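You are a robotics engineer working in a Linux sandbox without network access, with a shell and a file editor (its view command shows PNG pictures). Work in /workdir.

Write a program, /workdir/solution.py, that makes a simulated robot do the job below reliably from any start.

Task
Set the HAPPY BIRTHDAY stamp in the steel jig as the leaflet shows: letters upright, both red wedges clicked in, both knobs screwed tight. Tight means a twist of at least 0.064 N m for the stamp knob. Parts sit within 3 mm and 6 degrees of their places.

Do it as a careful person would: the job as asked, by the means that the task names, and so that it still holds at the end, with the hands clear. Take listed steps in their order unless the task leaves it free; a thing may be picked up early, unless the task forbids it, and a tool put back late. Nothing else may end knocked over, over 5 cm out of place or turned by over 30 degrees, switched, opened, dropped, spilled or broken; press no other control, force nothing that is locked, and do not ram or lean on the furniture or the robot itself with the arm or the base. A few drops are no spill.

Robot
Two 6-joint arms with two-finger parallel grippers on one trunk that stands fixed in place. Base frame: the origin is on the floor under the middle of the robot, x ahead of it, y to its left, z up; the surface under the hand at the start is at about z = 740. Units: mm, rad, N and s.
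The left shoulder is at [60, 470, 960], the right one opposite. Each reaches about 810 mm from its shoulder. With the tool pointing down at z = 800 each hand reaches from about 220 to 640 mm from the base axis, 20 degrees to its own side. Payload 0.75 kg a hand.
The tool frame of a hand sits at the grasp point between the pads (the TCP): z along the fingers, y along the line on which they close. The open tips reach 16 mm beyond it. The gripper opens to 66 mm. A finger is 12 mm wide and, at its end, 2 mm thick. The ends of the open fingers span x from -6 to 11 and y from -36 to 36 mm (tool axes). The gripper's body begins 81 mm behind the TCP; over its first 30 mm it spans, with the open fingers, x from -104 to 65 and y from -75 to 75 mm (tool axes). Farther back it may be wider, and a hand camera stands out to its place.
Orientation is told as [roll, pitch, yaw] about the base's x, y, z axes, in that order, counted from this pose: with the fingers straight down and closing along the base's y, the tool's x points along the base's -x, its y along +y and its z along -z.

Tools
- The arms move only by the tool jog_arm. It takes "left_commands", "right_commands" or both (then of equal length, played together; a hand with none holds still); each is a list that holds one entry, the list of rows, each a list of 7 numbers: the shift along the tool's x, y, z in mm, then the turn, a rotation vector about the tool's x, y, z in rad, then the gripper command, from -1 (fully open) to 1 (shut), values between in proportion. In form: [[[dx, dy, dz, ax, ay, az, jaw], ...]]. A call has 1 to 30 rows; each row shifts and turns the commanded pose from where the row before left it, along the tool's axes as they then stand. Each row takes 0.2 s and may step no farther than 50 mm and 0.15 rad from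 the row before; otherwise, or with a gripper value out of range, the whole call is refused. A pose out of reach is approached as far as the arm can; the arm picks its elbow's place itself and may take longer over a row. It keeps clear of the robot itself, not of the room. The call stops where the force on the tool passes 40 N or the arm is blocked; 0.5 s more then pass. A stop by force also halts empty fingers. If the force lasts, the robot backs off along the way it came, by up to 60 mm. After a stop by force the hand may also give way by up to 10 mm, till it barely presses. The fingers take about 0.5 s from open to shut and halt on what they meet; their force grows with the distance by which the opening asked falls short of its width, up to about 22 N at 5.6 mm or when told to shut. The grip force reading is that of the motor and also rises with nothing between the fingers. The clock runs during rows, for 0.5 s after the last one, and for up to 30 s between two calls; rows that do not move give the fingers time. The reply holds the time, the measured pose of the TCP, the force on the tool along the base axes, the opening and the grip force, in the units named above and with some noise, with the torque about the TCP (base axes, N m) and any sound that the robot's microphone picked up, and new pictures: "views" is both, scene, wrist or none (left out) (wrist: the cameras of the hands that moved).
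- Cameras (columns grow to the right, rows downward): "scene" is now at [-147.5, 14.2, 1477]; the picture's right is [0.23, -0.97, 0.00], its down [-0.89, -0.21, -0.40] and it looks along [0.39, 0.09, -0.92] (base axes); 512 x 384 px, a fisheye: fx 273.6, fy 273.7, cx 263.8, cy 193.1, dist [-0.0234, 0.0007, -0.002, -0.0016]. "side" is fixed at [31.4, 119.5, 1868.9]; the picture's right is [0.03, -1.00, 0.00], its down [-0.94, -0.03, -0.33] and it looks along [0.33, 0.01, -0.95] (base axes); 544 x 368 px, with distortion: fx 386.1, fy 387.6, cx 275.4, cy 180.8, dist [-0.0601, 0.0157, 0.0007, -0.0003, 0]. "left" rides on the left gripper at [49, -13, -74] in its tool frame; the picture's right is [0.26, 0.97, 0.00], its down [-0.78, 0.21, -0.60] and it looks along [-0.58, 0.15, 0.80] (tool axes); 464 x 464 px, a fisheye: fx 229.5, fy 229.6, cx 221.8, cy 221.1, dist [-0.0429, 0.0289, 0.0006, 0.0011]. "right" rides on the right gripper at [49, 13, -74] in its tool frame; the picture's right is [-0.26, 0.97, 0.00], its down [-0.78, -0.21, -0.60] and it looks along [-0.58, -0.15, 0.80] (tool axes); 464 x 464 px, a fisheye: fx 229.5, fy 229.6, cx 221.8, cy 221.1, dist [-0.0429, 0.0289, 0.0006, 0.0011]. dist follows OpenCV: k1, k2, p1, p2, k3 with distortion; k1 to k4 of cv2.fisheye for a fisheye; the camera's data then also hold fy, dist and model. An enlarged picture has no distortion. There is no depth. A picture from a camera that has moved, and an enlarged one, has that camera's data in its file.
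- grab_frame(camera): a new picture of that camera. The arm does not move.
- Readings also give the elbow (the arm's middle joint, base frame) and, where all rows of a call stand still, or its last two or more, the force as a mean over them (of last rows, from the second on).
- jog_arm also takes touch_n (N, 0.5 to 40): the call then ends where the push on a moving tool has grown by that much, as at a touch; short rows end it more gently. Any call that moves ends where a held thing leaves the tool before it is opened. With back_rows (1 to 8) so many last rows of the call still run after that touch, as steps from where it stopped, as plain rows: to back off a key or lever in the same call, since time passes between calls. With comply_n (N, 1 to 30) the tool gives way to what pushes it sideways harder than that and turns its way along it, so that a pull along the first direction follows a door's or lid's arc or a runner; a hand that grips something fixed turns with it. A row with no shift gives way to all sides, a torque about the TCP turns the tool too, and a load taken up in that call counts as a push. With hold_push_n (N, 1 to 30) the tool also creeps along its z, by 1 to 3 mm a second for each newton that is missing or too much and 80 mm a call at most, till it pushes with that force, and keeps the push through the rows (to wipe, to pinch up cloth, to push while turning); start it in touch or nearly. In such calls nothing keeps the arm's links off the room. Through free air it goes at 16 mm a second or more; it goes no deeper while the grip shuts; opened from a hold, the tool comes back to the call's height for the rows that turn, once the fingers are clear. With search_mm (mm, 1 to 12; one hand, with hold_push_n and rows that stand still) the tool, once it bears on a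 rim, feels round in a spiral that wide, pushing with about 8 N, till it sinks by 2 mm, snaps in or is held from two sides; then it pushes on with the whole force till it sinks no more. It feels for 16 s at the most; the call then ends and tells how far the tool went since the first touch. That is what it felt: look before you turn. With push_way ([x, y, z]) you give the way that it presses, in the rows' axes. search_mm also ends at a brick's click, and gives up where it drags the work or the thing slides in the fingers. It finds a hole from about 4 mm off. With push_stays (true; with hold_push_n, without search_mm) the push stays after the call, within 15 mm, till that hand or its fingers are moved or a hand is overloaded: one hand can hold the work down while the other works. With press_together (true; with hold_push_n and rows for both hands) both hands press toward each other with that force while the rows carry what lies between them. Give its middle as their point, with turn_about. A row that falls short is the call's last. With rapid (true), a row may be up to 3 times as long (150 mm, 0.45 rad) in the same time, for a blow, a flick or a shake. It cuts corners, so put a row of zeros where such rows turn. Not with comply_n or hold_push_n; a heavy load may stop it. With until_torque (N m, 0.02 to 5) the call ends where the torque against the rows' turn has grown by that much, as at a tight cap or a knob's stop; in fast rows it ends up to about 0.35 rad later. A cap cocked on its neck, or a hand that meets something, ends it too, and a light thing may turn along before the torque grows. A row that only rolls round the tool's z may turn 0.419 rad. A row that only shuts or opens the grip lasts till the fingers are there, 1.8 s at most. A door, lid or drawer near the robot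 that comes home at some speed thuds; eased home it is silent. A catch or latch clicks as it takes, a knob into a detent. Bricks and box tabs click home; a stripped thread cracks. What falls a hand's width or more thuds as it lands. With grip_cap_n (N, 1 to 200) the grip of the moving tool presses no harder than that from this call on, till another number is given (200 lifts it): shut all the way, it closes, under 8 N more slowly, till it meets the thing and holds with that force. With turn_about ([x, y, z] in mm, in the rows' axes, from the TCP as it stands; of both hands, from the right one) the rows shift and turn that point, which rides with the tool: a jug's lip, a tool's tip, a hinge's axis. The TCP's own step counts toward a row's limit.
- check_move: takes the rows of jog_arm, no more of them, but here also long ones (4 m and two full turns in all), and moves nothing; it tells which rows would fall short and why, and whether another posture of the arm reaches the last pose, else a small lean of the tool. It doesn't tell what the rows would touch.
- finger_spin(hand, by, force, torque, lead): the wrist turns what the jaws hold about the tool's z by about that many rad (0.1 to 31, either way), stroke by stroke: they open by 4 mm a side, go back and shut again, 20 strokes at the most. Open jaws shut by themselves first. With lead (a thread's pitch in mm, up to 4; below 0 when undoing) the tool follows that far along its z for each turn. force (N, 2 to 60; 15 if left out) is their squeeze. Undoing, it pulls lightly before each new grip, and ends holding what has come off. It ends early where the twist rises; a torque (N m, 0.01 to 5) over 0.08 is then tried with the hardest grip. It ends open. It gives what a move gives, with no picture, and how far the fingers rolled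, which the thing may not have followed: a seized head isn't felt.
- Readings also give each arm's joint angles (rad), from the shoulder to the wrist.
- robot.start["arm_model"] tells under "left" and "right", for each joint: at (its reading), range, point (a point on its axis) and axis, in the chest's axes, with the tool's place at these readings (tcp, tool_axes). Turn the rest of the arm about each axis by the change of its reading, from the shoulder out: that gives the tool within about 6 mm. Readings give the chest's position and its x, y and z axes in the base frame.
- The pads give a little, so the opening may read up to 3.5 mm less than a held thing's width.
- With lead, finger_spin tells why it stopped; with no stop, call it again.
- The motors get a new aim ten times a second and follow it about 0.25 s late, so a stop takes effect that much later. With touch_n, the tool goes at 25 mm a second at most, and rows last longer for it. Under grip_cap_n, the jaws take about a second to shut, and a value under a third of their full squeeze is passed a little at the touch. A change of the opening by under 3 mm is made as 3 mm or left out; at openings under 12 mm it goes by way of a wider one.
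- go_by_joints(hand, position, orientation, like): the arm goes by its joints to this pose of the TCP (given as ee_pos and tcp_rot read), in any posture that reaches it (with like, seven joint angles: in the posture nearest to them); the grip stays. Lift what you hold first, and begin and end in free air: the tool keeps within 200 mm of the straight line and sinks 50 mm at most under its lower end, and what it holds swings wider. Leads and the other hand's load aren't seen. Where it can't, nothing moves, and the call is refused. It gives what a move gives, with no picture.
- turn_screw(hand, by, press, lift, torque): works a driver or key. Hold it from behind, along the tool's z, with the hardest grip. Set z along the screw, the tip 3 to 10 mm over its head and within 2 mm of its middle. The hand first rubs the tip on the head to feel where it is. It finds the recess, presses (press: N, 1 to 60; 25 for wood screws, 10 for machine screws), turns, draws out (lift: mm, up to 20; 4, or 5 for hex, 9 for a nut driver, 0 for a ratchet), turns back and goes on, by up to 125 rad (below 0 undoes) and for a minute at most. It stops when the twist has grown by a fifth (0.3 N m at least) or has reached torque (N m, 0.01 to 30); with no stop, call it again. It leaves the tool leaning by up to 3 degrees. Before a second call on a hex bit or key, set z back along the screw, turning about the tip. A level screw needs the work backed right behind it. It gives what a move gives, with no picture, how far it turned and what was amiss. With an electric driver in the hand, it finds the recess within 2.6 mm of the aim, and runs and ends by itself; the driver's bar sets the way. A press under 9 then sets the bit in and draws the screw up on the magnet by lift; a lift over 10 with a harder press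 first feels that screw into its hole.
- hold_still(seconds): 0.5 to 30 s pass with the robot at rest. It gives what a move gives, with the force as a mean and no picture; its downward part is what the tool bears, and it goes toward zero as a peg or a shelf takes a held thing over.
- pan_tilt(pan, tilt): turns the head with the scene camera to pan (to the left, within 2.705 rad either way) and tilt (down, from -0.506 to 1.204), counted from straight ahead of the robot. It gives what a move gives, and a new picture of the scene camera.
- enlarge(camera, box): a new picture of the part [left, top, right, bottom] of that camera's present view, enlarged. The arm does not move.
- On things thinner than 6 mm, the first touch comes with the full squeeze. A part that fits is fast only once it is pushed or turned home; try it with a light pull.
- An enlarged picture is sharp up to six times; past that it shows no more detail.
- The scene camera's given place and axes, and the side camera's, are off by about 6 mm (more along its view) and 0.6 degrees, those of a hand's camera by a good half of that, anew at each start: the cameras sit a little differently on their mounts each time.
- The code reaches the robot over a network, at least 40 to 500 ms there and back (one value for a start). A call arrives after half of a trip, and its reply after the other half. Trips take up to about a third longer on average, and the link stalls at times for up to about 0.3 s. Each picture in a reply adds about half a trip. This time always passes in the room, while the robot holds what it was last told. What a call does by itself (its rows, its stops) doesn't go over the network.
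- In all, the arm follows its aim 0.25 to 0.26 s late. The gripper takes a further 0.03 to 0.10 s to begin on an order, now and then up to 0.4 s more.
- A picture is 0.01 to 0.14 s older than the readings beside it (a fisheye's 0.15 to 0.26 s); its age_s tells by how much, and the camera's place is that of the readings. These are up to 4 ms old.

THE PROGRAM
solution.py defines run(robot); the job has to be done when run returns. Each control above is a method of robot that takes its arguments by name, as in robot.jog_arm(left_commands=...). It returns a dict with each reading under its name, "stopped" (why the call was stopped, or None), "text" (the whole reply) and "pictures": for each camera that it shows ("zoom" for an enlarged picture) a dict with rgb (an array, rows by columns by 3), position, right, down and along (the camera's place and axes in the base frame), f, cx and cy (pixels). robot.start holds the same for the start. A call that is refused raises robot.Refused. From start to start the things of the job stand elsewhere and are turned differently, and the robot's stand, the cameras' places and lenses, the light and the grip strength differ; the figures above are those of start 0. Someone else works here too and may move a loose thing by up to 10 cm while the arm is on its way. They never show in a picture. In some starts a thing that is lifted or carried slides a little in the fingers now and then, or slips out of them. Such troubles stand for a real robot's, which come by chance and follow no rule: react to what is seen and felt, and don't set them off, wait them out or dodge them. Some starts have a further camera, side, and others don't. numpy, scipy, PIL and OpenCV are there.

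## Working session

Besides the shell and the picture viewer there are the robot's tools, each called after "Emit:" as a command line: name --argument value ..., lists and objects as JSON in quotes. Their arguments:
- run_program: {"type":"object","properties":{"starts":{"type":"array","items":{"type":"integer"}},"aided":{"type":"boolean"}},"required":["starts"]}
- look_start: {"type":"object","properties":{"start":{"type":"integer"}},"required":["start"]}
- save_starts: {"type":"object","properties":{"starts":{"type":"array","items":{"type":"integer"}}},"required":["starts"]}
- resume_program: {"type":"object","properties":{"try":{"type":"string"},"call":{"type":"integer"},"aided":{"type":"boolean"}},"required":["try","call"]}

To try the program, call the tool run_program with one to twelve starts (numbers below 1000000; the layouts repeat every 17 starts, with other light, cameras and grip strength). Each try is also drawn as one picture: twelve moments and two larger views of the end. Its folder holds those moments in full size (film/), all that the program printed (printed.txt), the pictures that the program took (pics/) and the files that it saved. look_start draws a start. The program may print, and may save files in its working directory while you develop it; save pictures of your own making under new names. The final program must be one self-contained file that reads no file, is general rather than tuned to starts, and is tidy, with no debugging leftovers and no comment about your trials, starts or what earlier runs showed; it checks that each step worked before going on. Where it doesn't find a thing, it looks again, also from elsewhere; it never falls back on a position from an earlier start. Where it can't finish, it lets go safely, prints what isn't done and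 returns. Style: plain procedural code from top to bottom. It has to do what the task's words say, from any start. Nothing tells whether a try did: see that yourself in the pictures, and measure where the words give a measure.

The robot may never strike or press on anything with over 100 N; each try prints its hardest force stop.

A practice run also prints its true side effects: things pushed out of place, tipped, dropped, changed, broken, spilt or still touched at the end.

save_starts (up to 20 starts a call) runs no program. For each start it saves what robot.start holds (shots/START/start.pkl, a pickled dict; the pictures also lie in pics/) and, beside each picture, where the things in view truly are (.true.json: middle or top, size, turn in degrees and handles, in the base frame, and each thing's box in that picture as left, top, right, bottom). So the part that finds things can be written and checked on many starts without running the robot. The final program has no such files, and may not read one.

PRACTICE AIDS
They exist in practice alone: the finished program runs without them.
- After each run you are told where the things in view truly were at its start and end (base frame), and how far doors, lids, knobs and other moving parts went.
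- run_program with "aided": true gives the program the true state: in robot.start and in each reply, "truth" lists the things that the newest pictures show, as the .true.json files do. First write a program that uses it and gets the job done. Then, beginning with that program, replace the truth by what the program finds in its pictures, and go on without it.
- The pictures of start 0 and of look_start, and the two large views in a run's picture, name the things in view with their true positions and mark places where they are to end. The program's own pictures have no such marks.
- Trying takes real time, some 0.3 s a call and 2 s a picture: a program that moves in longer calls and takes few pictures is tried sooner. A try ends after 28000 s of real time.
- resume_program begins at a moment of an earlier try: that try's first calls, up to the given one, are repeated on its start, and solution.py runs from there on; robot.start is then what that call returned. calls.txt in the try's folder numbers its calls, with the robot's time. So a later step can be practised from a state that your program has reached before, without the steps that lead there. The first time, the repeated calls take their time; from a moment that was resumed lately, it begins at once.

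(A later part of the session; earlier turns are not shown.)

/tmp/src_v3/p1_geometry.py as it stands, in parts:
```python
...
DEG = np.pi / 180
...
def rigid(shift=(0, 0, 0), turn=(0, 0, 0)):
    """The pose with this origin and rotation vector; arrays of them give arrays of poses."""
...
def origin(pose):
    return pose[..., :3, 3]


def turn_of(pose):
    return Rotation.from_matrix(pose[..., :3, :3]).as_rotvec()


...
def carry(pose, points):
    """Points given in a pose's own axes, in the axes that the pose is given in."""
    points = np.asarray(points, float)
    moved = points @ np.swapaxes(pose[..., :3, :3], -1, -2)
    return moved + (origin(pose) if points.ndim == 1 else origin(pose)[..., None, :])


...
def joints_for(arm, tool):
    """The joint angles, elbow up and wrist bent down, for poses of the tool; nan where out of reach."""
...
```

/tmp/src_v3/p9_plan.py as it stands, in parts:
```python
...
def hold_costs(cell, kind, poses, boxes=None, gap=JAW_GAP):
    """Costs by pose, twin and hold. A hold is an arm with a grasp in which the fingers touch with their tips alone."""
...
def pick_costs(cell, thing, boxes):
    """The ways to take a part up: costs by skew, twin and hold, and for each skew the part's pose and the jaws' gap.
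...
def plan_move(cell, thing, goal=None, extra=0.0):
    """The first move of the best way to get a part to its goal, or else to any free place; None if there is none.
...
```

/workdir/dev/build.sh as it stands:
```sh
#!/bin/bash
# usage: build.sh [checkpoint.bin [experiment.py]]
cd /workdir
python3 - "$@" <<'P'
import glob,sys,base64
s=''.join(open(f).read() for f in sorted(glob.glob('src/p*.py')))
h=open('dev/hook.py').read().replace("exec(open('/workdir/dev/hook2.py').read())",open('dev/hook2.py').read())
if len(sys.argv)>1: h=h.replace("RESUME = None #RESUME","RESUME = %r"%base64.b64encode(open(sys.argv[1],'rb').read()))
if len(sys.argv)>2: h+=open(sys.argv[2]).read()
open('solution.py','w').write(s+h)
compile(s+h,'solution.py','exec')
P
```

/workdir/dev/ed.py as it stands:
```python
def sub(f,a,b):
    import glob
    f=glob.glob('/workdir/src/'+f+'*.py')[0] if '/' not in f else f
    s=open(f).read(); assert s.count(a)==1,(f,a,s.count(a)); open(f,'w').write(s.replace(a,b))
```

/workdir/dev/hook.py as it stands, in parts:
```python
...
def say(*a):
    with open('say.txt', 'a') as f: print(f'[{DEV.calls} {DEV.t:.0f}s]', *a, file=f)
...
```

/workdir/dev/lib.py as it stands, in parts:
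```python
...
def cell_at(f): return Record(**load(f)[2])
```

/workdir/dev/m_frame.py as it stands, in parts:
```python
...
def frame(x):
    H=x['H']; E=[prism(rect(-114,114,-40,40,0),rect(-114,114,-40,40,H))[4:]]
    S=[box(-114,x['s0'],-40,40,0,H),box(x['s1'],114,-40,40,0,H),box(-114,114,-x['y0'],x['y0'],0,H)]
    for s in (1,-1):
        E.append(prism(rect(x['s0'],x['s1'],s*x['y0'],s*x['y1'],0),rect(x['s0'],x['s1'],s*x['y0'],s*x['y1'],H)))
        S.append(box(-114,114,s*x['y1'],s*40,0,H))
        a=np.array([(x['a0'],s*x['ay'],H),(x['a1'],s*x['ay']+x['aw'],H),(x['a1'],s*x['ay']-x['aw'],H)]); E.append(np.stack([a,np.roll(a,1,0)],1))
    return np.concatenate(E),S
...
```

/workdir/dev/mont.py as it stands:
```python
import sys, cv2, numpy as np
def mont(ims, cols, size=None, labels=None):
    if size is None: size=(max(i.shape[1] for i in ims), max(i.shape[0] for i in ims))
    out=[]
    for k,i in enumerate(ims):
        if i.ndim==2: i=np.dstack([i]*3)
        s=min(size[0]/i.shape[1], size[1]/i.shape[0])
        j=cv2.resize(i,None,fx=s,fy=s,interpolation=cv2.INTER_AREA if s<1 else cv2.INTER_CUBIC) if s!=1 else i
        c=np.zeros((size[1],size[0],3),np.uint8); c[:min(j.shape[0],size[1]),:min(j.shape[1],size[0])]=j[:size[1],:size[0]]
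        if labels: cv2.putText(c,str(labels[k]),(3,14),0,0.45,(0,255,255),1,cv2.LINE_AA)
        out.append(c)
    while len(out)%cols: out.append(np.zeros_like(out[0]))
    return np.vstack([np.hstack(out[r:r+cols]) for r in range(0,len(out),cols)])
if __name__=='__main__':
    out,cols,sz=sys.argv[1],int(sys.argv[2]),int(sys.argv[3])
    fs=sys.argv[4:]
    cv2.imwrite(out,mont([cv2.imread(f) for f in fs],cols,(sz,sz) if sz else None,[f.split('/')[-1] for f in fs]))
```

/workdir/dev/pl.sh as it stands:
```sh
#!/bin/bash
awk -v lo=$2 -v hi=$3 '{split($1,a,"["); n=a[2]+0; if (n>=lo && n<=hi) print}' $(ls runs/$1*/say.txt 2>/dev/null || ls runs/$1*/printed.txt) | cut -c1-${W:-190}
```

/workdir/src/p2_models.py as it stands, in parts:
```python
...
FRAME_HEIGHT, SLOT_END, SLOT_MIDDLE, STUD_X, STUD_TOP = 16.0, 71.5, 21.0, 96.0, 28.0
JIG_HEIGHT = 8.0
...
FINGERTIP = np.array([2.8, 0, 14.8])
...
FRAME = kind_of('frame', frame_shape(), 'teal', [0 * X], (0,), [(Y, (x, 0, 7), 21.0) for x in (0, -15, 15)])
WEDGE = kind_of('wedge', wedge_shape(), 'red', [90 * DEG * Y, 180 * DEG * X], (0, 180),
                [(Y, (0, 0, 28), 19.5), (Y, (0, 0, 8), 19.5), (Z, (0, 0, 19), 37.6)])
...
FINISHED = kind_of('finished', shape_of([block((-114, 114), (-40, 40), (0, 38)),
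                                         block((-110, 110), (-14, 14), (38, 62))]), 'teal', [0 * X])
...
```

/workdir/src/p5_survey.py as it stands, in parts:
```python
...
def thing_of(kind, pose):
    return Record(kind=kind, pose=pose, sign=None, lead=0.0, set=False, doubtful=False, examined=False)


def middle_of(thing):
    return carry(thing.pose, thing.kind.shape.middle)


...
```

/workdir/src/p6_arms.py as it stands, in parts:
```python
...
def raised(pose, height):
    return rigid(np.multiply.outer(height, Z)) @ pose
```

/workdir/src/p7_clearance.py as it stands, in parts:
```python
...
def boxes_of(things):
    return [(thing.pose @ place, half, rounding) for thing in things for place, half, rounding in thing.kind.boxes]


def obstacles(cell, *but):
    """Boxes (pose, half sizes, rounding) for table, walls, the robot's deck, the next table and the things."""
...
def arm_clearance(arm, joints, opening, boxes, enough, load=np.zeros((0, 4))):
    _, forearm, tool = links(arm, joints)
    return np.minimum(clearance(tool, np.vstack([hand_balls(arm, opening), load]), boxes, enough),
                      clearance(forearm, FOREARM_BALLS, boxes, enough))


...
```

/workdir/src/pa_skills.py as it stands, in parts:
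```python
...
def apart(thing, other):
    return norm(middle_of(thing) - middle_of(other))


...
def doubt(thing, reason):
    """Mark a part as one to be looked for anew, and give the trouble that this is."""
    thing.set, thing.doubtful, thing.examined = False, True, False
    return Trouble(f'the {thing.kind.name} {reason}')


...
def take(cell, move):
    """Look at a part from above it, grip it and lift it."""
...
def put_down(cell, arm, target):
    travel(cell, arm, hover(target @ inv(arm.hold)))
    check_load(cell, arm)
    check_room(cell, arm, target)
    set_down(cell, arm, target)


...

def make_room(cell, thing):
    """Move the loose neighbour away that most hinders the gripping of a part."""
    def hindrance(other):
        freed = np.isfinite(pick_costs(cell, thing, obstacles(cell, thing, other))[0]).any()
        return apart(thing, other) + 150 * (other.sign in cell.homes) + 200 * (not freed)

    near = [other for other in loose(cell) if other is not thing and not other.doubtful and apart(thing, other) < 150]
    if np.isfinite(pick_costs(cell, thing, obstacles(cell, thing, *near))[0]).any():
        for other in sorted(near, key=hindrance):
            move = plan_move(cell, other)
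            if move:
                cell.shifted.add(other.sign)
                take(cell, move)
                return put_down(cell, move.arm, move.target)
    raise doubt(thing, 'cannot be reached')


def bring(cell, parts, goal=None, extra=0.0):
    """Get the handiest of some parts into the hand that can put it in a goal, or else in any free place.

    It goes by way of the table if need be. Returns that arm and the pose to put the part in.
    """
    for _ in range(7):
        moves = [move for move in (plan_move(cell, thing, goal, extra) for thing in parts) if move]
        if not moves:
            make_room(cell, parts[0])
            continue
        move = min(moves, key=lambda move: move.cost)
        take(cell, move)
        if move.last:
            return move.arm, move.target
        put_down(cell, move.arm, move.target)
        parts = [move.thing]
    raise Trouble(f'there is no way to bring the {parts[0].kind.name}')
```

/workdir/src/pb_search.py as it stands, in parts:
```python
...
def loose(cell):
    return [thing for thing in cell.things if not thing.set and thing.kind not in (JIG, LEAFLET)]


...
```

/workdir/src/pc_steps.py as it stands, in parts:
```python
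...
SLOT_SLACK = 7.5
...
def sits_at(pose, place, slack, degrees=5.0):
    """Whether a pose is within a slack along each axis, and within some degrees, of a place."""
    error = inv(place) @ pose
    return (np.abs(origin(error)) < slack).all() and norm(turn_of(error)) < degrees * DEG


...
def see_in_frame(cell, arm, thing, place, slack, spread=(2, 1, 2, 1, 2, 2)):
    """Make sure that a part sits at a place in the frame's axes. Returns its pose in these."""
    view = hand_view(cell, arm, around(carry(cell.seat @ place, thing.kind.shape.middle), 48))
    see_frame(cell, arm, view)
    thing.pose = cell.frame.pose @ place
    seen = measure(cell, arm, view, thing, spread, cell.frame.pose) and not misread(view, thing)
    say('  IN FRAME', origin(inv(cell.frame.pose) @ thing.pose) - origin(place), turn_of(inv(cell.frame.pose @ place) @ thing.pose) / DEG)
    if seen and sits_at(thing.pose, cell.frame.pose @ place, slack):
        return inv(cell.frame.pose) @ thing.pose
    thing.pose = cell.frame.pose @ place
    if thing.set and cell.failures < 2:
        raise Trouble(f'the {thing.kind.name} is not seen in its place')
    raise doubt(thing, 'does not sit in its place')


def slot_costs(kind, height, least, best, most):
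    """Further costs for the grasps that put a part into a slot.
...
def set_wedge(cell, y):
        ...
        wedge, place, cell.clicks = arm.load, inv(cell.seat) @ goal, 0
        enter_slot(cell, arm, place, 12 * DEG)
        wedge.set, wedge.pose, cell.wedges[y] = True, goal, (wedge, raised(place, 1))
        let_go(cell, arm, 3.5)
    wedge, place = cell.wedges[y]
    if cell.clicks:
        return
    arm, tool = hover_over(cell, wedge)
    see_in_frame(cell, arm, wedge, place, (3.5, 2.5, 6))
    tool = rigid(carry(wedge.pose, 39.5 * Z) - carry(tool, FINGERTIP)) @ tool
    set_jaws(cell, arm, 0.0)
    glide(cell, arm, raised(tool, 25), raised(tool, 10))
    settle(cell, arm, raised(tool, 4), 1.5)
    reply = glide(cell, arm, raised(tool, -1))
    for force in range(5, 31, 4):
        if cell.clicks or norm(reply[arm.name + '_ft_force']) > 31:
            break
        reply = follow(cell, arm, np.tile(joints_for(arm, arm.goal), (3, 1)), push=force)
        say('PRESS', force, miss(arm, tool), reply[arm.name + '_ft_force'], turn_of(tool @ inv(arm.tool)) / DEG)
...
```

```bash
cd /workdir && grep -E "STEP|TROUBLE|PLAN|POSE|survey|ROOM|ASIDE|READ" runs/033_start151/say.txt | cut -c1-170 | sed 's/np.float64//g; s/array//g' | head -120; ls runs/033_start151/*survey*
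```

```text
[75 0s] STEP 2 fetch_hemmed_in
[82 0s] survey {'leaflet': 1, 'jig': 1, 'frame': 1, 'wedge': 2, 'knob': 2} **AABDEHHIKLPPRTYY []
[82 0s] PLAN knob None [546. -63.] ('right', 'tilt 20', (46.0), 4.5, True, ([285., -22.]), 4.4)
[85 254s] TROUBLE the knob is not as it was seen 
[94 267s] survey {'leaflet': 0, 'jig': 0, 'frame': 1, 'wedge': 2, 'knob': 2} **AABDEHHIKLPPRTYY []
[94 267s] STEP 3 set_frame
[94 267s] PLAN frame None [ 593. -265.] ('right', 'tilt 5', (21.0), 4.5, True, ([449., -33.]), 4.0)
[125 334s] STEP 4 set_stamp 21.0 0
[125 334s] PLAN stamp * [ 343. -149.] ('right', 'tilt 15', (20.0), 4.5, True, ([470., -85.]), 3.4)
[125 334s] PLAN stamp * [612.  38.] ('left', 'tilt 45', (20.0), 6.6, False, ([307., -10.]), 10.1)
[153 382s] STEP 5 set_stamp 21.0 1
[153 382s] PLAN stamp H [376.  64.] ('left', 'tilt 5', (16.0), 4.5, False, ([297., -16.]), 5.8)
[153 382s] PLAN stamp H [ 470. -254.] ('right', 'tilt 15', (20.0), 4.5, True, ([470., -89.]), 3.4)
[188 434s] STEP 6 set_stamp 21.0 2
[188 434s] PLAN stamp A [582. -14.] ('right', 'tilt 45', (16.0), 4.5, False, ([ 320., -138.]), 7.1)
[188 434s] PLAN stamp A [368. -66.] ('right', 'tilt 15', (20.0), 4.5, True, ([470., -89.]), 3.5)
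[220 483s] STEP 7 set_stamp 21.0 3
[220 483s] PLAN stamp P [366. 177.] ('left', 'tilt 10', (20.0), 4.5, False, ([302., -49.]), 5.7)
[220 483s] PLAN stamp P [321. 342.] ('left', 'tilt 5', (20.0), 4.5, False, ([298.,  10.]), 5.8)
[241 528s] PLAN stamp P [302. -49.] ('right', 'tilt 15', (20.0), 4.5, True, ([470., -89.]), 3.4)
[268 579s] STEP 8 set_stamp 21.0 4
[268 579s] PLAN stamp P [321. 342.] ('left', 'tilt 10', (16.0), 4.5, False, ([305., -36.]), 5.8)
[288 618s] PLAN stamp P [305. -36.] ('right', 'tilt 15', (20.0), 4.5, True, ([470., -89.]), 3.5)
[315 670s] STEP 9 set_stamp 21.0 5
[315 670s] PLAN stamp Y [528. 414.] ('left', 'tilt 10', (20.0), 4.5, False, ([307., -33.]), 5.7)
[315 670s] PLAN stamp Y [487. 258.] ('left', 'tilt 5', (20.0), 4.5, False, ([304., -13.]), 5.8)
[334 711s] PLAN stamp Y [307. -33.] ('right', 'tilt 15', (20.0), 4.5, True, ([470., -89.]), 3.4)
[361 760s] STEP 10 set_stamp 21.0 6
[361 760s] PLAN stamp * [612.  38.] ('left', 'tilt 45', (24.0), 6.6, False, ([306., -61.]), 9.6)
[387 819s] PLAN stamp * [306. -61.] ('right', 'tilt 15', (20.0), 4.5, True, ([470., -85.]), 3.3)
[415 868s] STEP 11 set_stamp -21.0 0
[415 868s] PLAN stamp B [518.   8.] ('left', 'tilt 25', (20.0), 4.5, False, ([303., -24.]), 6.7)
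[449 935s] PLAN stamp B [303. -24.] ('right', 'tilt 15', (20.0), 4.5, True, ([428., -89.]), 3.3)
[474 981s] STEP 12 set_stamp -21.0 1
[474 981s] PLAN stamp I [333. 253.] ('left', 'tilt 5', (16.0), 4.5, False, ([295., -12.]), 5.7)
[493 1017s] PLAN stamp I [295. -12.] ('right', 'tilt 15', (20.0), 4.5, True, ([428., -89.]), 3.4)
[520 1066s] STEP 13 set_stamp -21.0 2
[520 1066s] PLAN stamp R [545. 350.] ('left', 'tilt 5', (20.0), 4.5, False, ([300.,  -6.]), 5.8)
[538 1101s] PLAN stamp R [300.  -6.] ('right', 'tilt 15', (20.0), 4.5, True, ([428., -89.]), 3.4)
[563 1147s] STEP 14 set_stamp -21.0 3
[563 1147s] PLAN stamp T [ 602. -116.] ('right', 'tilt 30', (20.0), 10.4, True, ([428., -89.]), 10.6)
[578 1170s] TROUBLE the stamp is not seen between the fingers 
[580 1174s]   ASIDE stamp
[598 1204s] survey {'leaflet': 0, 'jig': 0, 'frame': 0, 'wedge': 2, 'knob': 2} ADEHKLTY []
[598 1204s] PLAN stamp T [ 304. -108.] ('right', 'tilt 15', (20.0), 4.5, True, ([428., -89.]), 3.4)
[622 1249s] STEP 15 set_stamp -21.0 4
[622 1249s] PLAN stamp H [376.  64.] ('left', 'tilt 10', (16.0), 4.5, False, ([309., -15.]), 5.6)
[642 1285s] PLAN stamp H [309. -15.] ('right', 'tilt 15', (20.0), 4.5, True, ([428., -89.]), 3.3)
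[672 1336s] STEP 16 set_stamp -21.0 5
[672 1336s] PLAN stamp D [441. 328.] ('left', 'tilt 10', (16.0), 4.5, False, ([303., -30.]), 5.7)
[690 1371s] PLAN stamp D [303. -30.] ('right', 'tilt 15', (20.0), 4.5, True, ([428., -89.]), 3.4)
[720 1423s] STEP 17 set_stamp -21.0 6
[720 1423s] PLAN stamp A [582. -14.] ('right', 'tilt 40', (16.0), 4.5, False, ([296., -25.]), 6.9)
[741 1470s] PLAN stamp A [296. -25.] ('right', 'tilt 15', (20.0), 4.5, True, ([428., -89.]), 3.5)
[774 1532s] STEP 18 set_stamp -21.0 7
[774 1532s] PLAN stamp Y [487. 258.] ('left', 'tilt 10', (16.0), 4.5, False, ([293., -58.]), 5.7)
[796 1583s] PLAN stamp Y [293. -58.] ('right', 'tilt 15', (20.0), 4.5, True, ([428., -89.]), 3.3)
[831 1645s] STEP 19 set_wedge 21.0
[831 1645s] PLAN wedge None [ 376. -245.] ('right', 'tilt 45', (19.5), 4.5, True, ([470., -97.]), 5.7)
[831 1645s] PLAN wedge None [ 485. -187.] ('right', 'tilt 0', (37.6), 4.5, False, ([298., -78.]), 9.4)
[866 1715s] STEP 20 set_wedge -21.0
[866 1715s] PLAN wedge None [ 485. -187.] None
[866 1715s]   MAKE ROOM wedge None
[866 1715s] PLAN knob None [625. -92.] ('right', 'tilt 26', (28.0), 4.5, True, ([283., -69.]), 3.3)
[897 1778s] PLAN wedge None [ 485. -187.] None
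[897 1778s]   MAKE ROOM wedge None
[897 1778s] PLAN stamp K [ 419. -282.] ('right', 'tilt 5', (16.0), 4.5, True, ([311.,  13.]), 2.4)
[914 1806s] PLAN wedge None [ 485. -187.] None
[914 1806s]   MAKE ROOM wedge None
[914 1806s] TROUBLE the wedge cannot be reached 
[923 1815s] survey {'leaflet': 0, 'jig': 0, 'frame': 0, 'wedge': 1, 'knob': 2} EKL []
[928 1833s]   POSE wedge share 0.82 [ 502.08 -177.81  746.47] was [ 501.71 -177.23  746.52] axes z [-1.    0.01 -0.  ] cpu 20
[928 1833s] PLAN wedge None [ 486. -188.] None
[928 1833s]   MAKE ROOM wedge None
[928 1833s] TROUBLE the wedge cannot be reached 
[936 1858s] survey {'leaflet': 0, 'jig': 0, 'frame': 0, 'wedge': 1, 'knob': 2} EKL []
[941 1878s]   POSE wedge share 0.78 [ 501.77 -177.36  747.38] was [ 501.72 -177.23  746.52] axes z [1.   0.01 0.  ] cpu 21
[941 1878s] PLAN wedge None [ 486. -188.] None
[941 1878s]   MAKE ROOM wedge None
[941 1878s] TROUBLE the wedge cannot be reached 
[950 1907s] survey {'leaflet': 0, 'jig': 0, 'frame': 0, 'wedge': 1, 'knob': 2} EKL []
[957 1942s]   POSE wedge share 0.87 [ 501.45 -177.04  747.39] was [ 501.71 -177.23  746.52] axes z [-1.   -0.01 -0.01] cpu 21
[957 1942s] PLAN wedge None [ 485. -187.] None
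[957 1942s]   MAKE ROOM wedge None
[957 1942s] TROUBLE the wedge cannot be reached 
[965 1968s] survey {'leaflet': 0, 'jig': 0, 'frame': 0, 'wedge': 1, 'knob': 2} EKL []
[969 1982s]   POSE wedge share 0.65 [ 502.11 -177.69  746.5 ] was [ 501.71 -177.22  746.52] axes z [-1.    0.02 -0.  ] cpu 22
[969 1982s] PLAN wedge None [ 486. -188.] None
[969 1982s]   MAKE ROOM wedge None
[969 1982s] TROUBLE the wedge cannot be reached 
[978 2013s] survey {'leaflet': 0, 'jig': 0, 'frame': 0, 'wedge': 1, 'knob': 2} EKL []
[984 2035s]   POSE wedge share 0.82 [ 501.7  -177.42  747.04] was [ 501.73 -177.23  746.51] axes z [-1.   -0.01  0.  ] cpu 24
[984 2035s] PLAN wedge None [ 485. -188.] None
[984 2035s]   MAKE ROOM wedge None
[984 2035s] TROUBLE the wedge cannot be reached 
[992 2066s] survey {'leaflet': 0, 'jig': 0, 'frame': 0, 'wedge': 1, 'knob': 2} EKL []
[996 2079s]   POSE wedge share 0.92 [ 502.   -177.72  746.54] was [ 501.71 -177.23  746.52] axes z [-1. -0.  0.] cpu 24
[996 2079s] PLAN wedge None [ 486. -188.] None
[996 2079s]   MAKE ROOM wedge None
[996 2079s] TROUBLE the wedge cannot be reached 
[1004 2108s] survey {'leaflet': 0, 'jig': 0, 'frame': 0, 'wedge': 1, 'knob': 2} EKL []
[1009 2128s]   POSE wedge share 0.64 [ 501.6  -177.62  746.27] was [ 501.72 -177.23  746.52] axes z [1.   0.   0.01] cpu 24
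[1009 2128s] PLAN wedge None [ 485. -188.] None
[1009 2128s]   MAKE ROOM wedge None
[1009 2128s] TROUBLE the wedge cannot be reached 
[1009 2128s] STEP 21 withdraw
runs/033_start151/v0082_001_survey.jpg
runs/033_start151/v0094_003_survey.jpg
runs/033_start151/v0598_128_survey.jpg
runs/033_start151/v0923_206_survey.jpg
runs/033_start151/v0936_209_survey.jpg
runs/033_start151/v0950_212_survey.jpg
runs/033_start151/v0965_215_survey.jpg
runs/033_start151/v0978_218_survey.jpg
runs/033_start151/v0992_221_survey.jpg
runs/033_start151/v1004_224_survey.jpg
```

View /workdir/runs/033_start151/film.png

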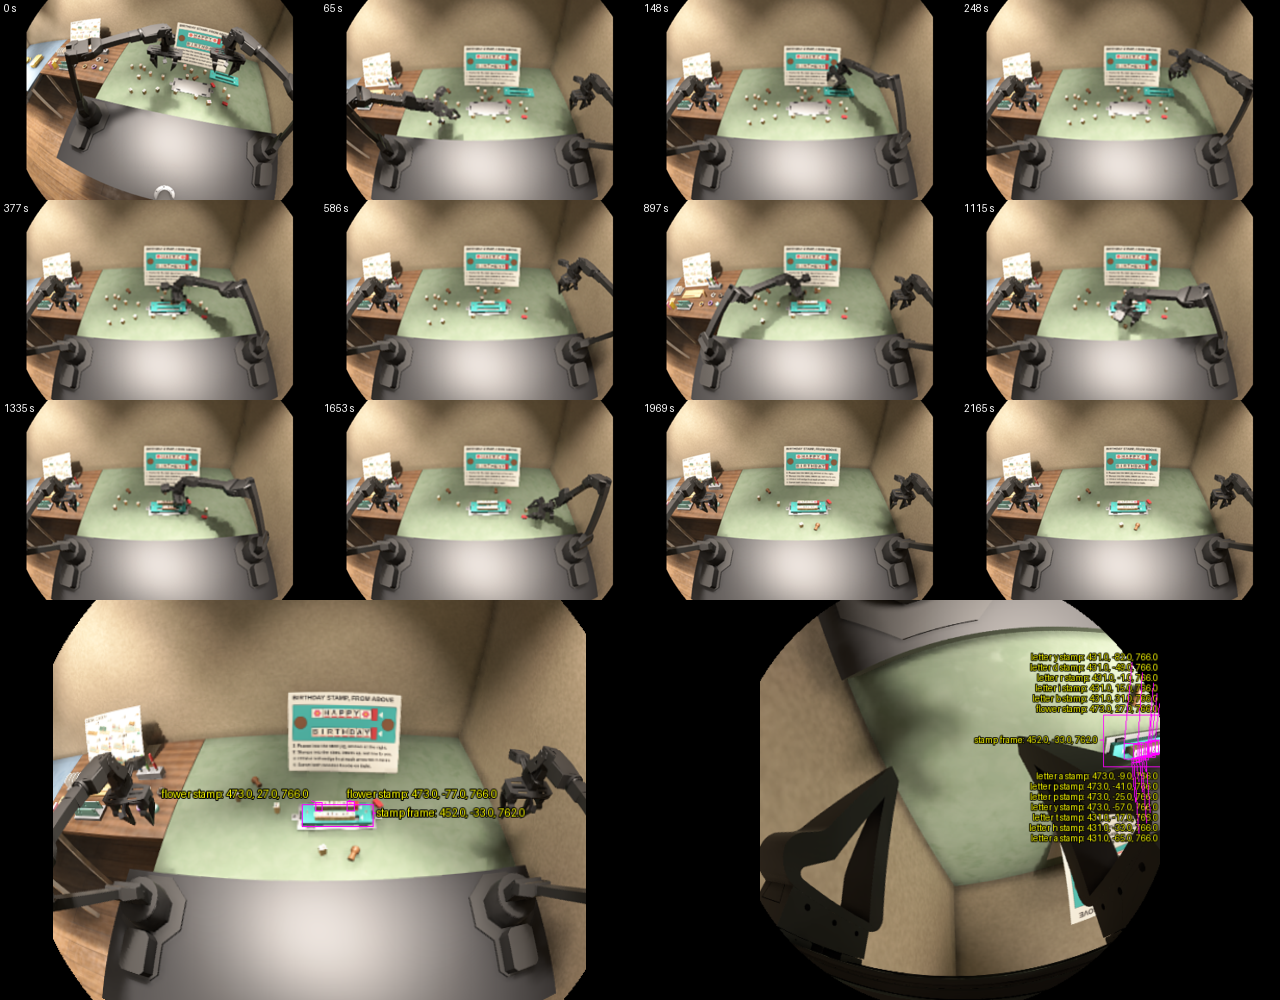

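```bash
cd /workdir && cat > dev/t_w151.py <<'E'
exec(open('/workdir/dev/lib.py').read())
for f in ('033_start151/ck0094_03.bin','033_start151/ck0831_19.bin','033_start151/ck0866_20.bin'):
    cell=cell_at('/workdir/runs/'+f); t=min([t for t in loose(cell) if t.kind is WEDGE],key=lambda t:norm(middle_of(t)[:2]-(501,-177)))
    fin=boxes_of([thing_of(FINISHED, raised(cell.jig.pose, JIG_HEIGHT))])
    b0=obstacles(cell, *[other for other in loose(cell) if other.sign not in cell.homes])
    print(f,middle_of(t),origin(cell.jig.pose),cell.seat is not None and origin(cell.seat))
    for nm,b in (('all',obstacles(cell,t)),('fixed',b0),('fixed+fin',b0+fin)):
        p,poses,gaps=pick_costs(cell,t,b); print('  ',nm,p.min((1,2)),np.sort(p.ravel())[:8])
        if np.isfinite(p).any():
            s,tw,h=np.unravel_index(p.argmin(),p.shape); side,n=divmod(h,len(WEDGE.grasps)); tool=poses[s]@WEDGE.twins[tw]@WEDGE.grasps[n]
            arm=cell.arms[side]; j=joints_for(arm,tool[None]); print('     ',arm.name,WEDGE.widths[n],tool[:3,2],j)
            for o in cell.things:
                g=arm_clearance(arm,j,WEDGE.widths[n]+2*gaps[s],boxes_of([o]),15)[0]
                if o is not t and g<15: print('       ',o.kind.name,o.sign,g)
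            print('        fin',arm_clearance(arm,j,WEDGE.widths[n]+2*gaps[s],fin,15))
E
python3 dev/t_w151.py; grep -E "PLAN wedge" runs/027_start117/say.txt runs/029_start134/say.txt | cut -c1-200
```

```text
033_start151/ck0094_03.bin [ 501.7  -177.23  746.53] [449.38 -32.88 740.06] False
   all [0.85] [0.85 0.85 0.85 0.85 0.96 0.96 0.96 0.96]
      right 37.6 [ 0. -0. -1.] [[ 0.58  0.87  1.22 -0.    1.06  1.6 ]]
        fin [15.]
   fixed [0.85] [0.85 0.85 0.85 0.85 0.96 0.96 0.96 0.96]
      right 37.6 [ 0. -0. -1.] [[ 0.58  0.87  1.22 -0.    1.06  1.6 ]]
        fin [15.]
   fixed+fin [0.85] [0.85 0.85 0.85 0.85 0.96 0.96 0.96 0.96]
      right 37.6 [ 0. -0. -1.] [[ 0.58  0.87  1.22 -0.    1.06  1.6 ]]
        fin [15.]
033_start151/ck0831_19.bin [ 501.71 -177.24  746.52] [449.38 -32.88 740.06] [449.34 -32.86 748.06]
   all [0.85] [0.85 0.85 0.85 0.85 0.96 0.96 0.97 0.97]
      right 37.6 [ 0. -0. -1.] [[ 0.58  0.87  1.22 -0.    1.06  1.6 ]]
        fin [15.]
   fixed [0.85] [0.85 0.85 0.85 0.85 0.96 0.96 0.97 0.97]
      right 37.6 [ 0. -0. -1.] [[ 0.58  0.87  1.22 -0.    1.06  1.6 ]]
        fin [15.]
   fixed+fin [0.85] [0.85 0.85 0.85 0.85 0.96 0.96 0.97 0.97]
      right 37.6 [ 0. -0. -1.] [[ 0.58  0.87  1.22 -0.    1.06  1.6 ]]
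        fin [15.]
033_start151/ck0866_20.bin [ 501.71 -177.24  746.52] [449.38 -32.88 740.06] [449.34 -32.86 748.06]
   all [0.85] [0.85 0.85 0.85 0.85 0.96 0.96 0.97 0.97]
      right 37.6 [ 0. -0. -1.] [[ 0.58  0.87  1.22 -0.    1.06  1.6 ]]
        fin [15.]
   fixed [0.85] [0.85 0.85 0.85 0.85 0.96 0.96 0.97 0.97]
      right 37.6 [ 0. -0. -1.] [[ 0.58  0.87  1.22 -0.    1.06  1.6 ]]
        fin [15.]
   fixed+fin [0.85] [0.85 0.85 0.85 0.85 0.96 0.96 0.97 0.97]
      right 37.6 [ 0. -0. -1.] [[ 0.58  0.87  1.22 -0.    1.06  1.6 ]]
        fin [15.]
runs/027_start117/say.txt:[813 1486s] PLAN wedge None [ 376. -245.] ('right', 'tilt 45', np.float64(19.5), 4.5, True, array([471., -97.]), 5.6)
runs/027_start117/say.txt:[813 1486s] PLAN wedge None [ 485. -187.] ('right', 'tilt 0', np.float64(37.6), 4.5, False, array([ 326., -111.]), 9.5)
runs/027_start117/say.txt:[848 1550s] PLAN wedge None [ 485. -187.] ('right', 'tilt 0', np.float64(37.6), 4.5, False, array([ 289., -136.]), 10.1)
runs/027_start117/say.txt:[872 1590s] PLAN wedge None [ 289. -136.] ('right', 'tilt 45', np.float64(19.5), 4.5, True, array([429., -97.]), 6.2)
runs/029_start134/say.txt:[757 1532s] PLAN wedge None [ 376. -245.] ('right', 'tilt 45', np.float64(19.5), 4.5, True, array([471., -98.]), 5.6)
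runs/029_start134/say.txt:[757 1532s] PLAN wedge None [ 486. -187.] ('right', 'tilt 0', np.float64(37.6), 4.5, False, array([ 301., -142.]), 9.5)
runs/029_start134/say.txt:[792 1605s] PLAN wedge None [ 486. -187.] ('right', 'tilt 0', np.float64(37.6), 4.5, False, array([ 317., -141.]), 10.0)
runs/029_start134/say.txt:[810 1640s] PLAN wedge None [ 317. -141.] ('right', 'tilt 45', np.float64(19.5), 4.5, True, array([429., -98.]), 6.1)
```

```bash
cd /workdir && cat > dev/t_w151.py <<'E'
exec(open('/workdir/dev/lib.py').read())
for f in ['/workdir/runs/033_start151/ck0866_20.bin']+sorted(glob.glob('/workdir/runs/0[23][289]_*/ck*_20.bin')):
    cell=cell_at(f); t=[t for t in loose(cell) if t.kind is WEDGE][0]
    goal=cell.seat @ rigid((SLOT_END - SLOT_SLACK, -21, 0)); ex=np.ravel(slot_costs(WEDGE, 28, 20, 45, 60))
    c=hold_costs(cell,WEDGE,goal[None],obstacles(cell,t))+ex
    print(f[14:],np.isfinite(c).sum(),c.min().round(1),origin(cell.frame.pose)-origin(cell.seat),end=' ')
    arm=cell.arms[1]; n=ex[len(WEDGE.grasps):].argmin(); tool=goal@WEDGE.grasps[n]; j=joints_for(arm,tool[None])
    for o in cell.things:
        g=arm_clearance(arm,j,19.5+9,boxes_of([o]),15)[0]
        if o is not t and g<3: print(o.kind.name,o.sign,round(g,1),origin(inv(cell.seat)@o.pose),end=' ')
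    print()
E
python3 dev/t_w151.py | cut -c1-220; W=170 dev/pl.sh 033_start151 845 866
```

```text
033_start151/ck0866_20.bin 0 inf [-0.56  0.14 -0.52] 
028_start120/ck0774_20.bin 15 1.5 [-2.32  0.63 -1.38] 
028_start121/ck0740_20.bin 15 1.5 [-1.22  0.81 -0.23] 
028_start122/ck0805_20.bin 16 1.7 [-1.31  0.97 -0.59] 
028_start123/ck0658_20.bin 21 1.4 [-1.22  0.1  -0.29] 
028_start124/ck0757_20.bin 15 1.6 [-0.55  0.92 -0.31] 
028_start125/ck0735_20.bin 16 1.4 [-2.05  0.24 -1.42] 
028_start127/ck0757_20.bin 23 1.8 [0.23 0.66 0.28] 
028_start128/ck0825_20.bin 13 1.6 [-0.55 -0.35 -0.21] 
028_start129/ck0793_20.bin 15 1.7 [-0.58  0.89 -0.33] 
028_start130/ck0771_20.bin 16 1.7 [-0.86 -0.78  0.16] 
028_start131/ck0791_20.bin 14 2.5 [-0.82  1.32 -0.24] 
028_start132/ck0756_20.bin 15 1.4 [-1.25  1.36 -0.76] 
029_start133/ck0790_20.bin 16 1.2 [-0.19 -0.09 -0.89] 
029_start134/ck0792_20.bin 16 1.4 [-1.51  0.81 -1.21] 
029_start135/ck0810_20.bin 16 1.5 [-1.46  0.38 -0.66] 
029_start136/ck0765_20.bin 16 1.5 [-1.33  0.85 -1.64] 
029_start137/ck0742_20.bin 15 1.6 [-2.2   0.16 -1.84] 
029_start138/ck0717_20.bin 15 1.8 [-0.37  0.59  0.19] 
029_start139/ck0746_20.bin 16 1.5 [-1.2   1.1  -1.61] 
029_start140/ck0633_20.bin 20 1.7 [-1.5   0.18 -0.  ] 
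029_start141/ck0803_20.bin 16 1.4 [-2.19  0.25 -0.91] 
029_start142/ck0761_20.bin 15 1.6 [-0.68 -0.02 -0.32] 
029_start143/ck0697_20.bin 12 2.4 [ 0.93 -0.98 -0.03] 
029_start144/ck0755_20.bin 24 1.5 [-0.66  1.18 -0.65] 
032_start145/ck0912_20.bin 13 1.3 [-0.95 -0.45  0.55] 
032_start146/ck0815_20.bin 16 1.5 [-1.88  0.58 -1.15] 
032_start147/ck0779_20.bin 16 1.7 [-0.33 -0.23  0.21] 
032_start148/ck0821_20.bin 15 1.7 [-1.19  0.17  0.29] 
032_start149/ck0763_20.bin 15 1.6 [-1.65  0.4  -0.98] 
032_start150/ck0821_20.bin 16 1.2 [-0.14  0.05 -1.06] 
032_start152/ck0803_20.bin 15 1.7 [ 0.37 -0.39 -0.1 ] 
032_start153/ck0736_20.bin 15 1.6 [-0.52  1.26  0.03] 
032_start154/ck0757_20.bin 15 1.5 [-1.11  0.9  -0.85] 
032_start155/ck0836_20.bin 15 1.5 [-1.14  0.63  0.12] 
032_start156/ck0798_20.bin 15 1.6 [0.27 1.07 0.07] 
[845 1674s]   fit r wedgeH share 0.84 [-0.16 -0.31  0.45] [ 0.6   0.4  -0.01] z 35.7 w 18.5
[845 1674s]   fit r frame share 0.70 [ 0.02  1.32 -0.  ] [-0.14  0.03  0.21] z 8.1 w 18.5
[848 1682s]     glide 3 miss [-0.06  0.65 -0.47] [-0.    0.25 -0.03] [-9.7, -5.7, 3.7]
[849 1683s]     glide 1 miss [-0.15  0.31 -1.91] [-0.01  0.13 -0.21] [-10.6, -5.2, 6.5]
[856 1699s]   fit r frame share 0.60 [-0.49  0.19 -0.52] [-0.2   0.29  0.19] z 7.5 w 66.0
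[856 1699s]   fit r wedge share 0.52 [1.06 1.34 5.56] [-2.34  0.62  0.47] z 14.2 w 66.0
[856 1699s]   IN FRAME [0.86 0.56 5.58] [-2.34  0.62  0.47]
[861 1706s] PRESS 5 [-0.31  0.57  4.71] [-1.9, -1.9, 4.1] [ 0.18  0.11 -0.04]
[862 1708s] PRESS 9 [-0.39  0.93  5.02] [7.7, 6.8, 10.8] [ 0.05  0.1  -0.04]
[863 1709s] REPLY jog_arm {} None ['heard: snap']
[863 1709s] PRESS 13 [-0.35  1.53  6.02] [0.7, 1.3, 11.2] [ 0.06 -0.03 -0.1 ]
[866 1715s] STEP 20 set_wedge -21.0
[866 1715s] PLAN wedge None [ 485. -187.] None
[866 1715s]   MAKE ROOM wedge None
[866 1715s] PLAN knob None [625. -92.] ('right', 'tilt 26', np.float64(28.0), 4.5, True, array([283., -69.]), 3.3)
```

```bash
cd /workdir && python3 - <<'E'
exec(open('dev/ed.py').read())
sub('pc','''    say('  IN FRAME', origin(inv(cell.frame.pose) @ thing.pose) - origin(place), turn_of(inv(cell.frame.pose @ place) @ thing.pose) / DEG)
    if seen and sits_at(thing.pose, cell.frame.pose @ place, slack):
        return inv(cell.frame.pose) @ thing.pose
    thing.pose = cell.frame.pose @ place
''','''    found, thing.pose = inv(cell.frame.pose) @ thing.pose, cell.seat @ place
    say('  IN FRAME', origin(found) - origin(place), turn_of(inv(place) @ found) / DEG)
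    if seen and sits_at(found, place, slack):
        return found
''')
sub('pc','''    """Make sure that a part sits at a place in the frame's axes. Returns its pose in these."""''','''    """Make sure that a part sits at a place in the frame's axes. Returns its measured pose in these."""''')
sub('pc','''    see_in_frame(cell, arm, wedge, place, (3.5, 2.5, 6))
    tool = rigid(carry(wedge.pose, 39.5 * Z) - carry(tool, FINGERTIP)) @ tool
''','''    found = see_in_frame(cell, arm, wedge, place, (3.5, 2.5, 6))
    tool = rigid(carry(cell.frame.pose @ found, 39.5 * Z) - carry(tool, FINGERTIP)) @ tool
''')
s=open('src/pa_skills.py').read()
a=s.index('def make_room'); b=s.index('def bring')
s=s[:a]+'''def make_room(cell, thing):
    """Move the loose neighbour away that most hinders the gripping of a part."""
    def free_without(*others):
        return np.isfinite(pick_costs(cell, thing, obstacles(cell, thing, *others))[0]).any()

    def rank(other):
        return apart(thing, other) + 150 * (other.sign in cell.homes) + 200 * (not free_without(other))

    near = [other for other in loose(cell) if other is not thing and not other.doubtful and apart(thing, other) < 150]
    if free_without(*near) and not free_without():
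        for other in sorted(near, key=rank):
            move = plan_move(cell, other)
            if move:
                cell.shifted.add(other.sign)
                take(cell, move)
                return put_down(cell, move.arm, move.target)
    raise doubt(thing, 'cannot be brought to its place')


'''+s[b:]
open('src/pa_skills.py','w').write(s)
E
ls runs/033_start151/v0856*; ls runs/033_start151/v05[67]*; python3 dev/mont.py /tmp/a.png 3 464 runs/033_start151/v0856*wedge* runs/033_start151/v0565* runs/033_start151/v057[0-9]* runs/033_start151/v0580*; W=170 dev/pl.sh 033_start151 563 590
```

```text
runs/033_start151/v0856_196_frame.jpg
runs/033_start151/v0856_197_wedge.jpg
runs/033_start151/v0563_121_frame.jpg
runs/033_start151/v0563_122_stampR.jpg
runs/033_start151/v0565_123_stampT.jpg
runs/033_start151/v0578_124_stampTH.jpg
runs/033_start151/v0578_125_stampTH.jpg
[563 1147s]   fit r frame share 0.97 [0.41 0.76 0.35] [-0.1  -0.01 -0.08] z 8.4 w 65.8
[563 1147s]   fit r stampR share 0.69 [-2.57 -0.54  2.31] [-1.53  0.6  -0.25] z 10.8 w 65.8
[563 1147s]   IN FRAME [-2.76 -1.02  2.32] [-1.53  0.6  -0.25]
[563 1147s] STEP 14 set_stamp -21.0 3
[563 1147s] PLAN stamp T [ 602. -116.] ('right', 'tilt 30', np.float64(20.0), 10.4, True, array([428., -89.]), 10.6)
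[565 1153s]   fit r stampT share 0.87 [ 0.29  0.24 -0.46] [0.33 0.07 1.14] z -0.4 w 65.8
[573 1164s]     settle 6 [-1.21 -0.4  -0.06] [0.28 0.04 0.02]
[578 1170s]   fit r stampTH share 0.25 [-1.64 -0.41  1.34] [-0.17  0.58 -0.96] z 41.7 w 23.8
[578 1170s]   fit r stampTH share 0.29 [-2.5   3.09 -0.39] [ 0.84 11.18 -0.84] z 43.9 w 23.8
[578 1170s] TROUBLE the stamp is not seen between the fingers 
[580 1174s]     glide 1 miss [-2.22 -2.13 -7.18] [-0.69  0.96 -0.15] [9.0, 4.4, -6.2]
[580 1174s]   ASIDE stamp
[581 1174s]   fit r stampTH share 0.24 [-0.54  0.04 -2.69] [-1.29 -4.45  0.29] z 76.7 w 23.8
[581 1174s]   fit r stampTH share 0.33 [-1.56  3.18 -0.32] [-0.69 14.55 -2.18] z 75.5 w 23.8[ WARN:0@0.037] global loadsave.cpp:275 findDecoder imread_('runs/033_start151/v0580*'): can't open/read file: check file path/integrity
Traceback (most recent call last):
  File "/workdir/dev/mont.py", line 17, in <module>
    cv2.imwrite(out,mont([cv2.imread(f) for f in fs],cols,(sz,sz) if sz else None,[f.split('/')[-1] for f in fs]))
                    ~~~~^^^^^^^^^^^^^^^^^^^^^^^^^^^^^^^^^^^^^^^^^^^^^^^^^^^^^^^^^^^^^^^^^^^^^^^^^^^^^^^^^^^^^^^^^
  File "/workdir/dev/mont.py", line 6, in mont
    if i.ndim==2: i=np.dstack([i]*3)
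       ^^^^^^
AttributeError: 'NoneType' object has no attribute 'ndim'
```

View /tmp/a.png

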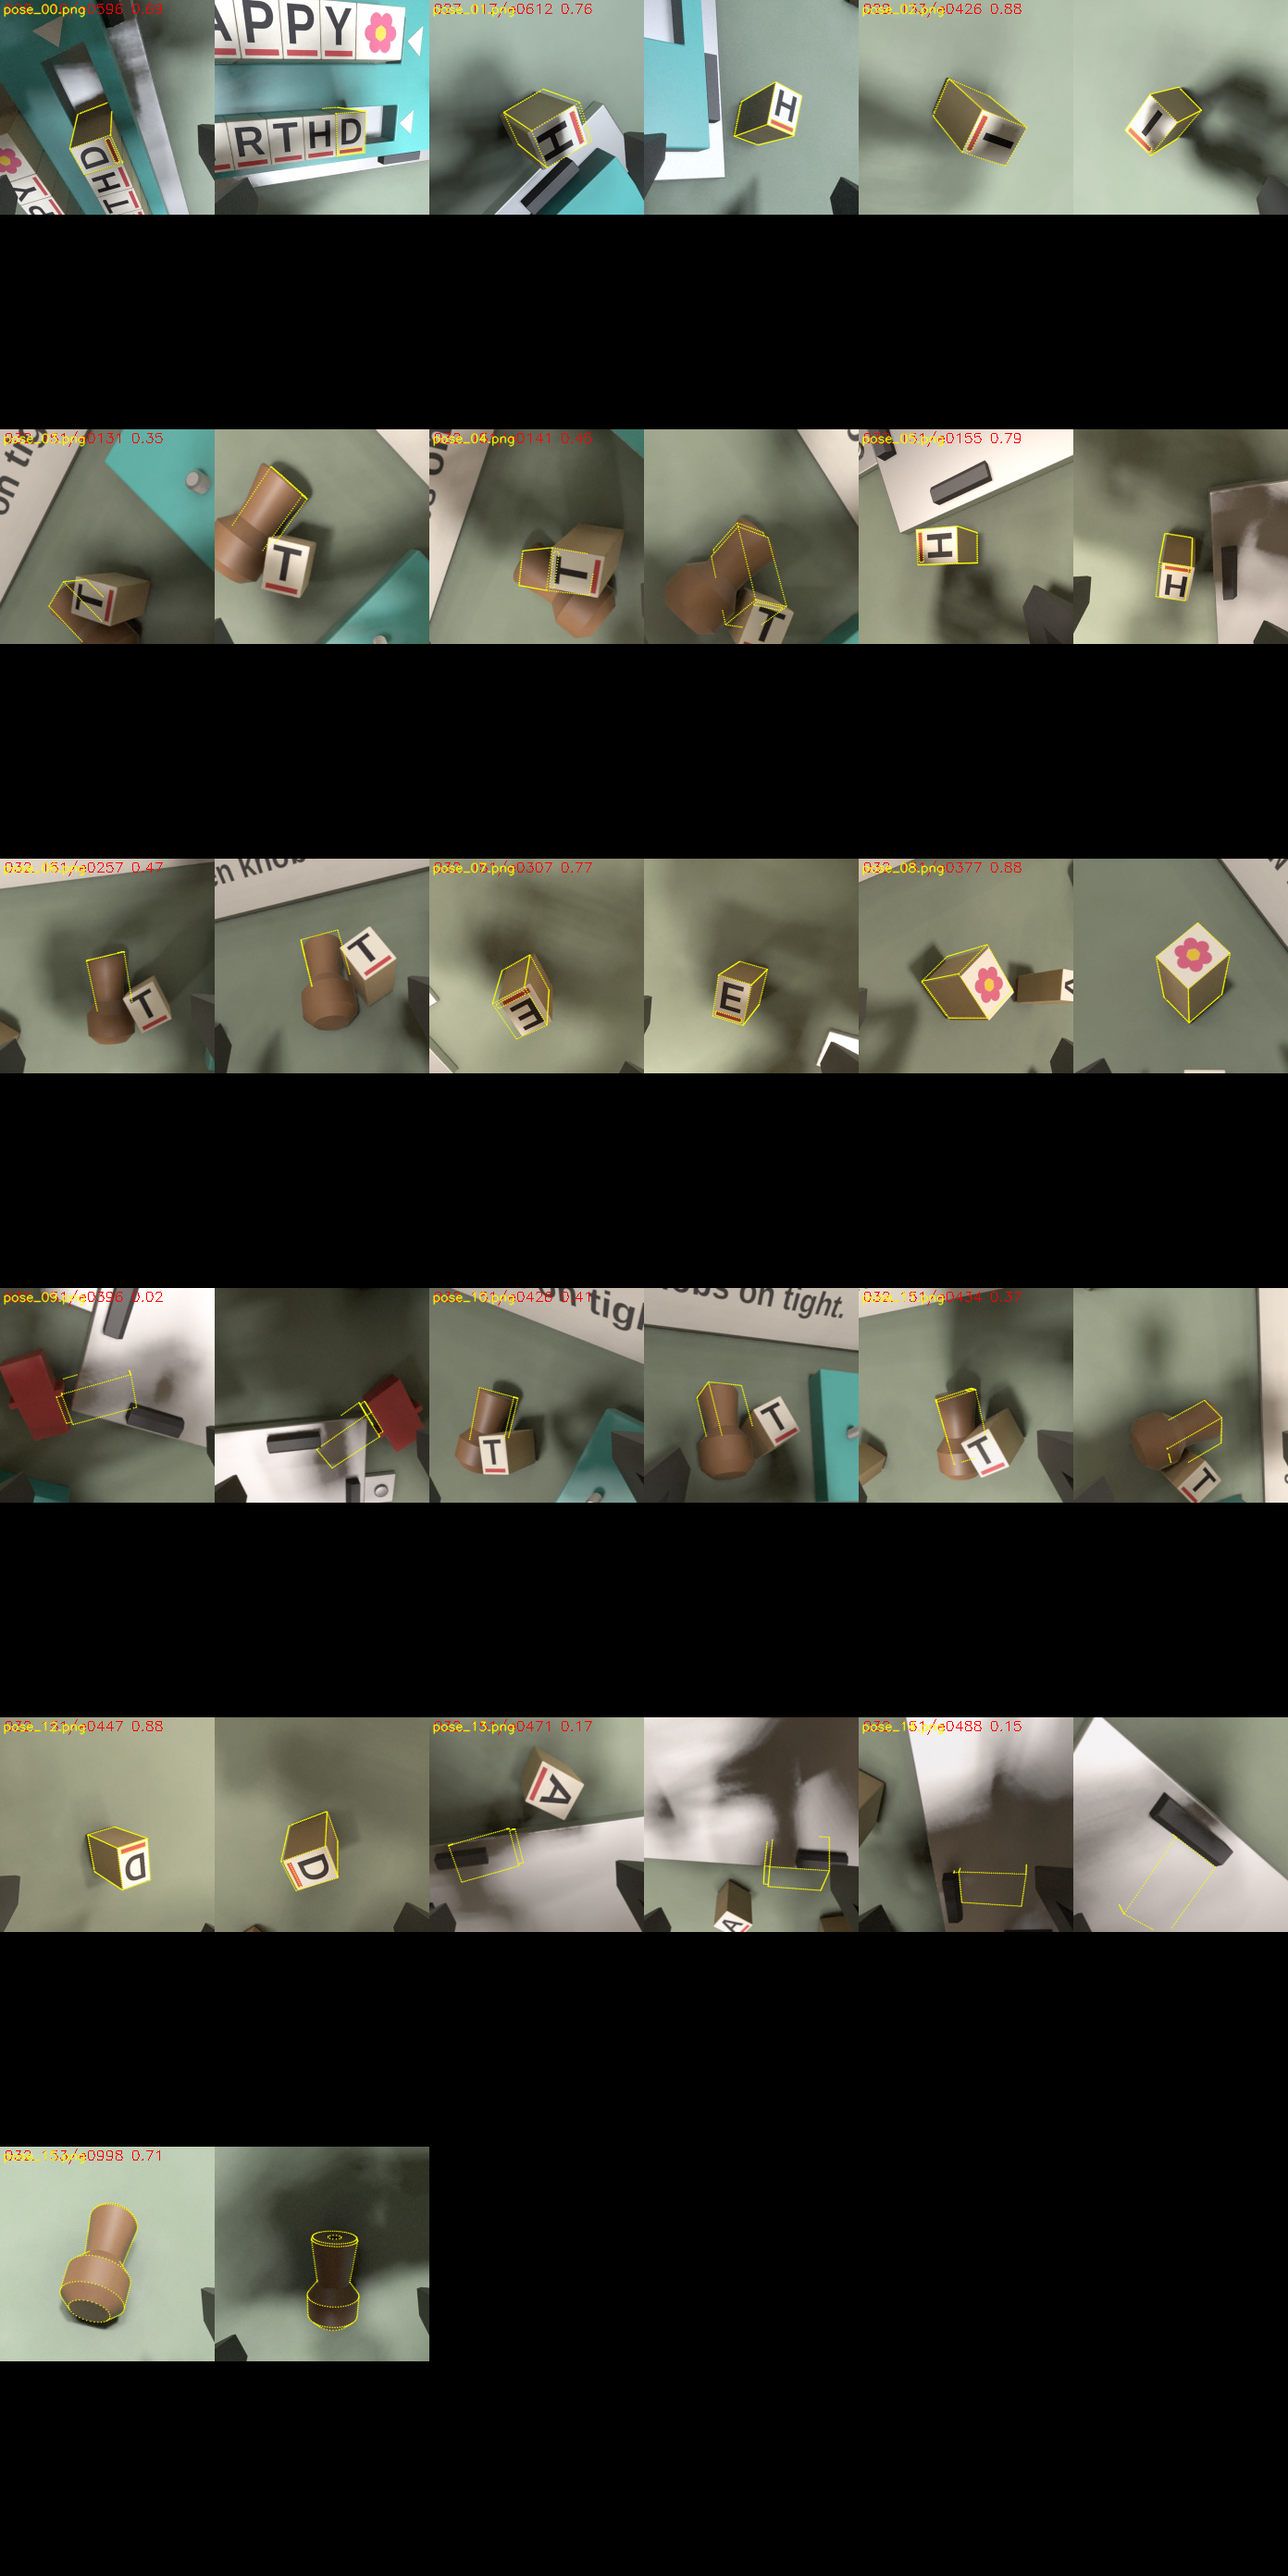

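```bash
cd /workdir && dev/build.sh
```

```text
(no output)
```

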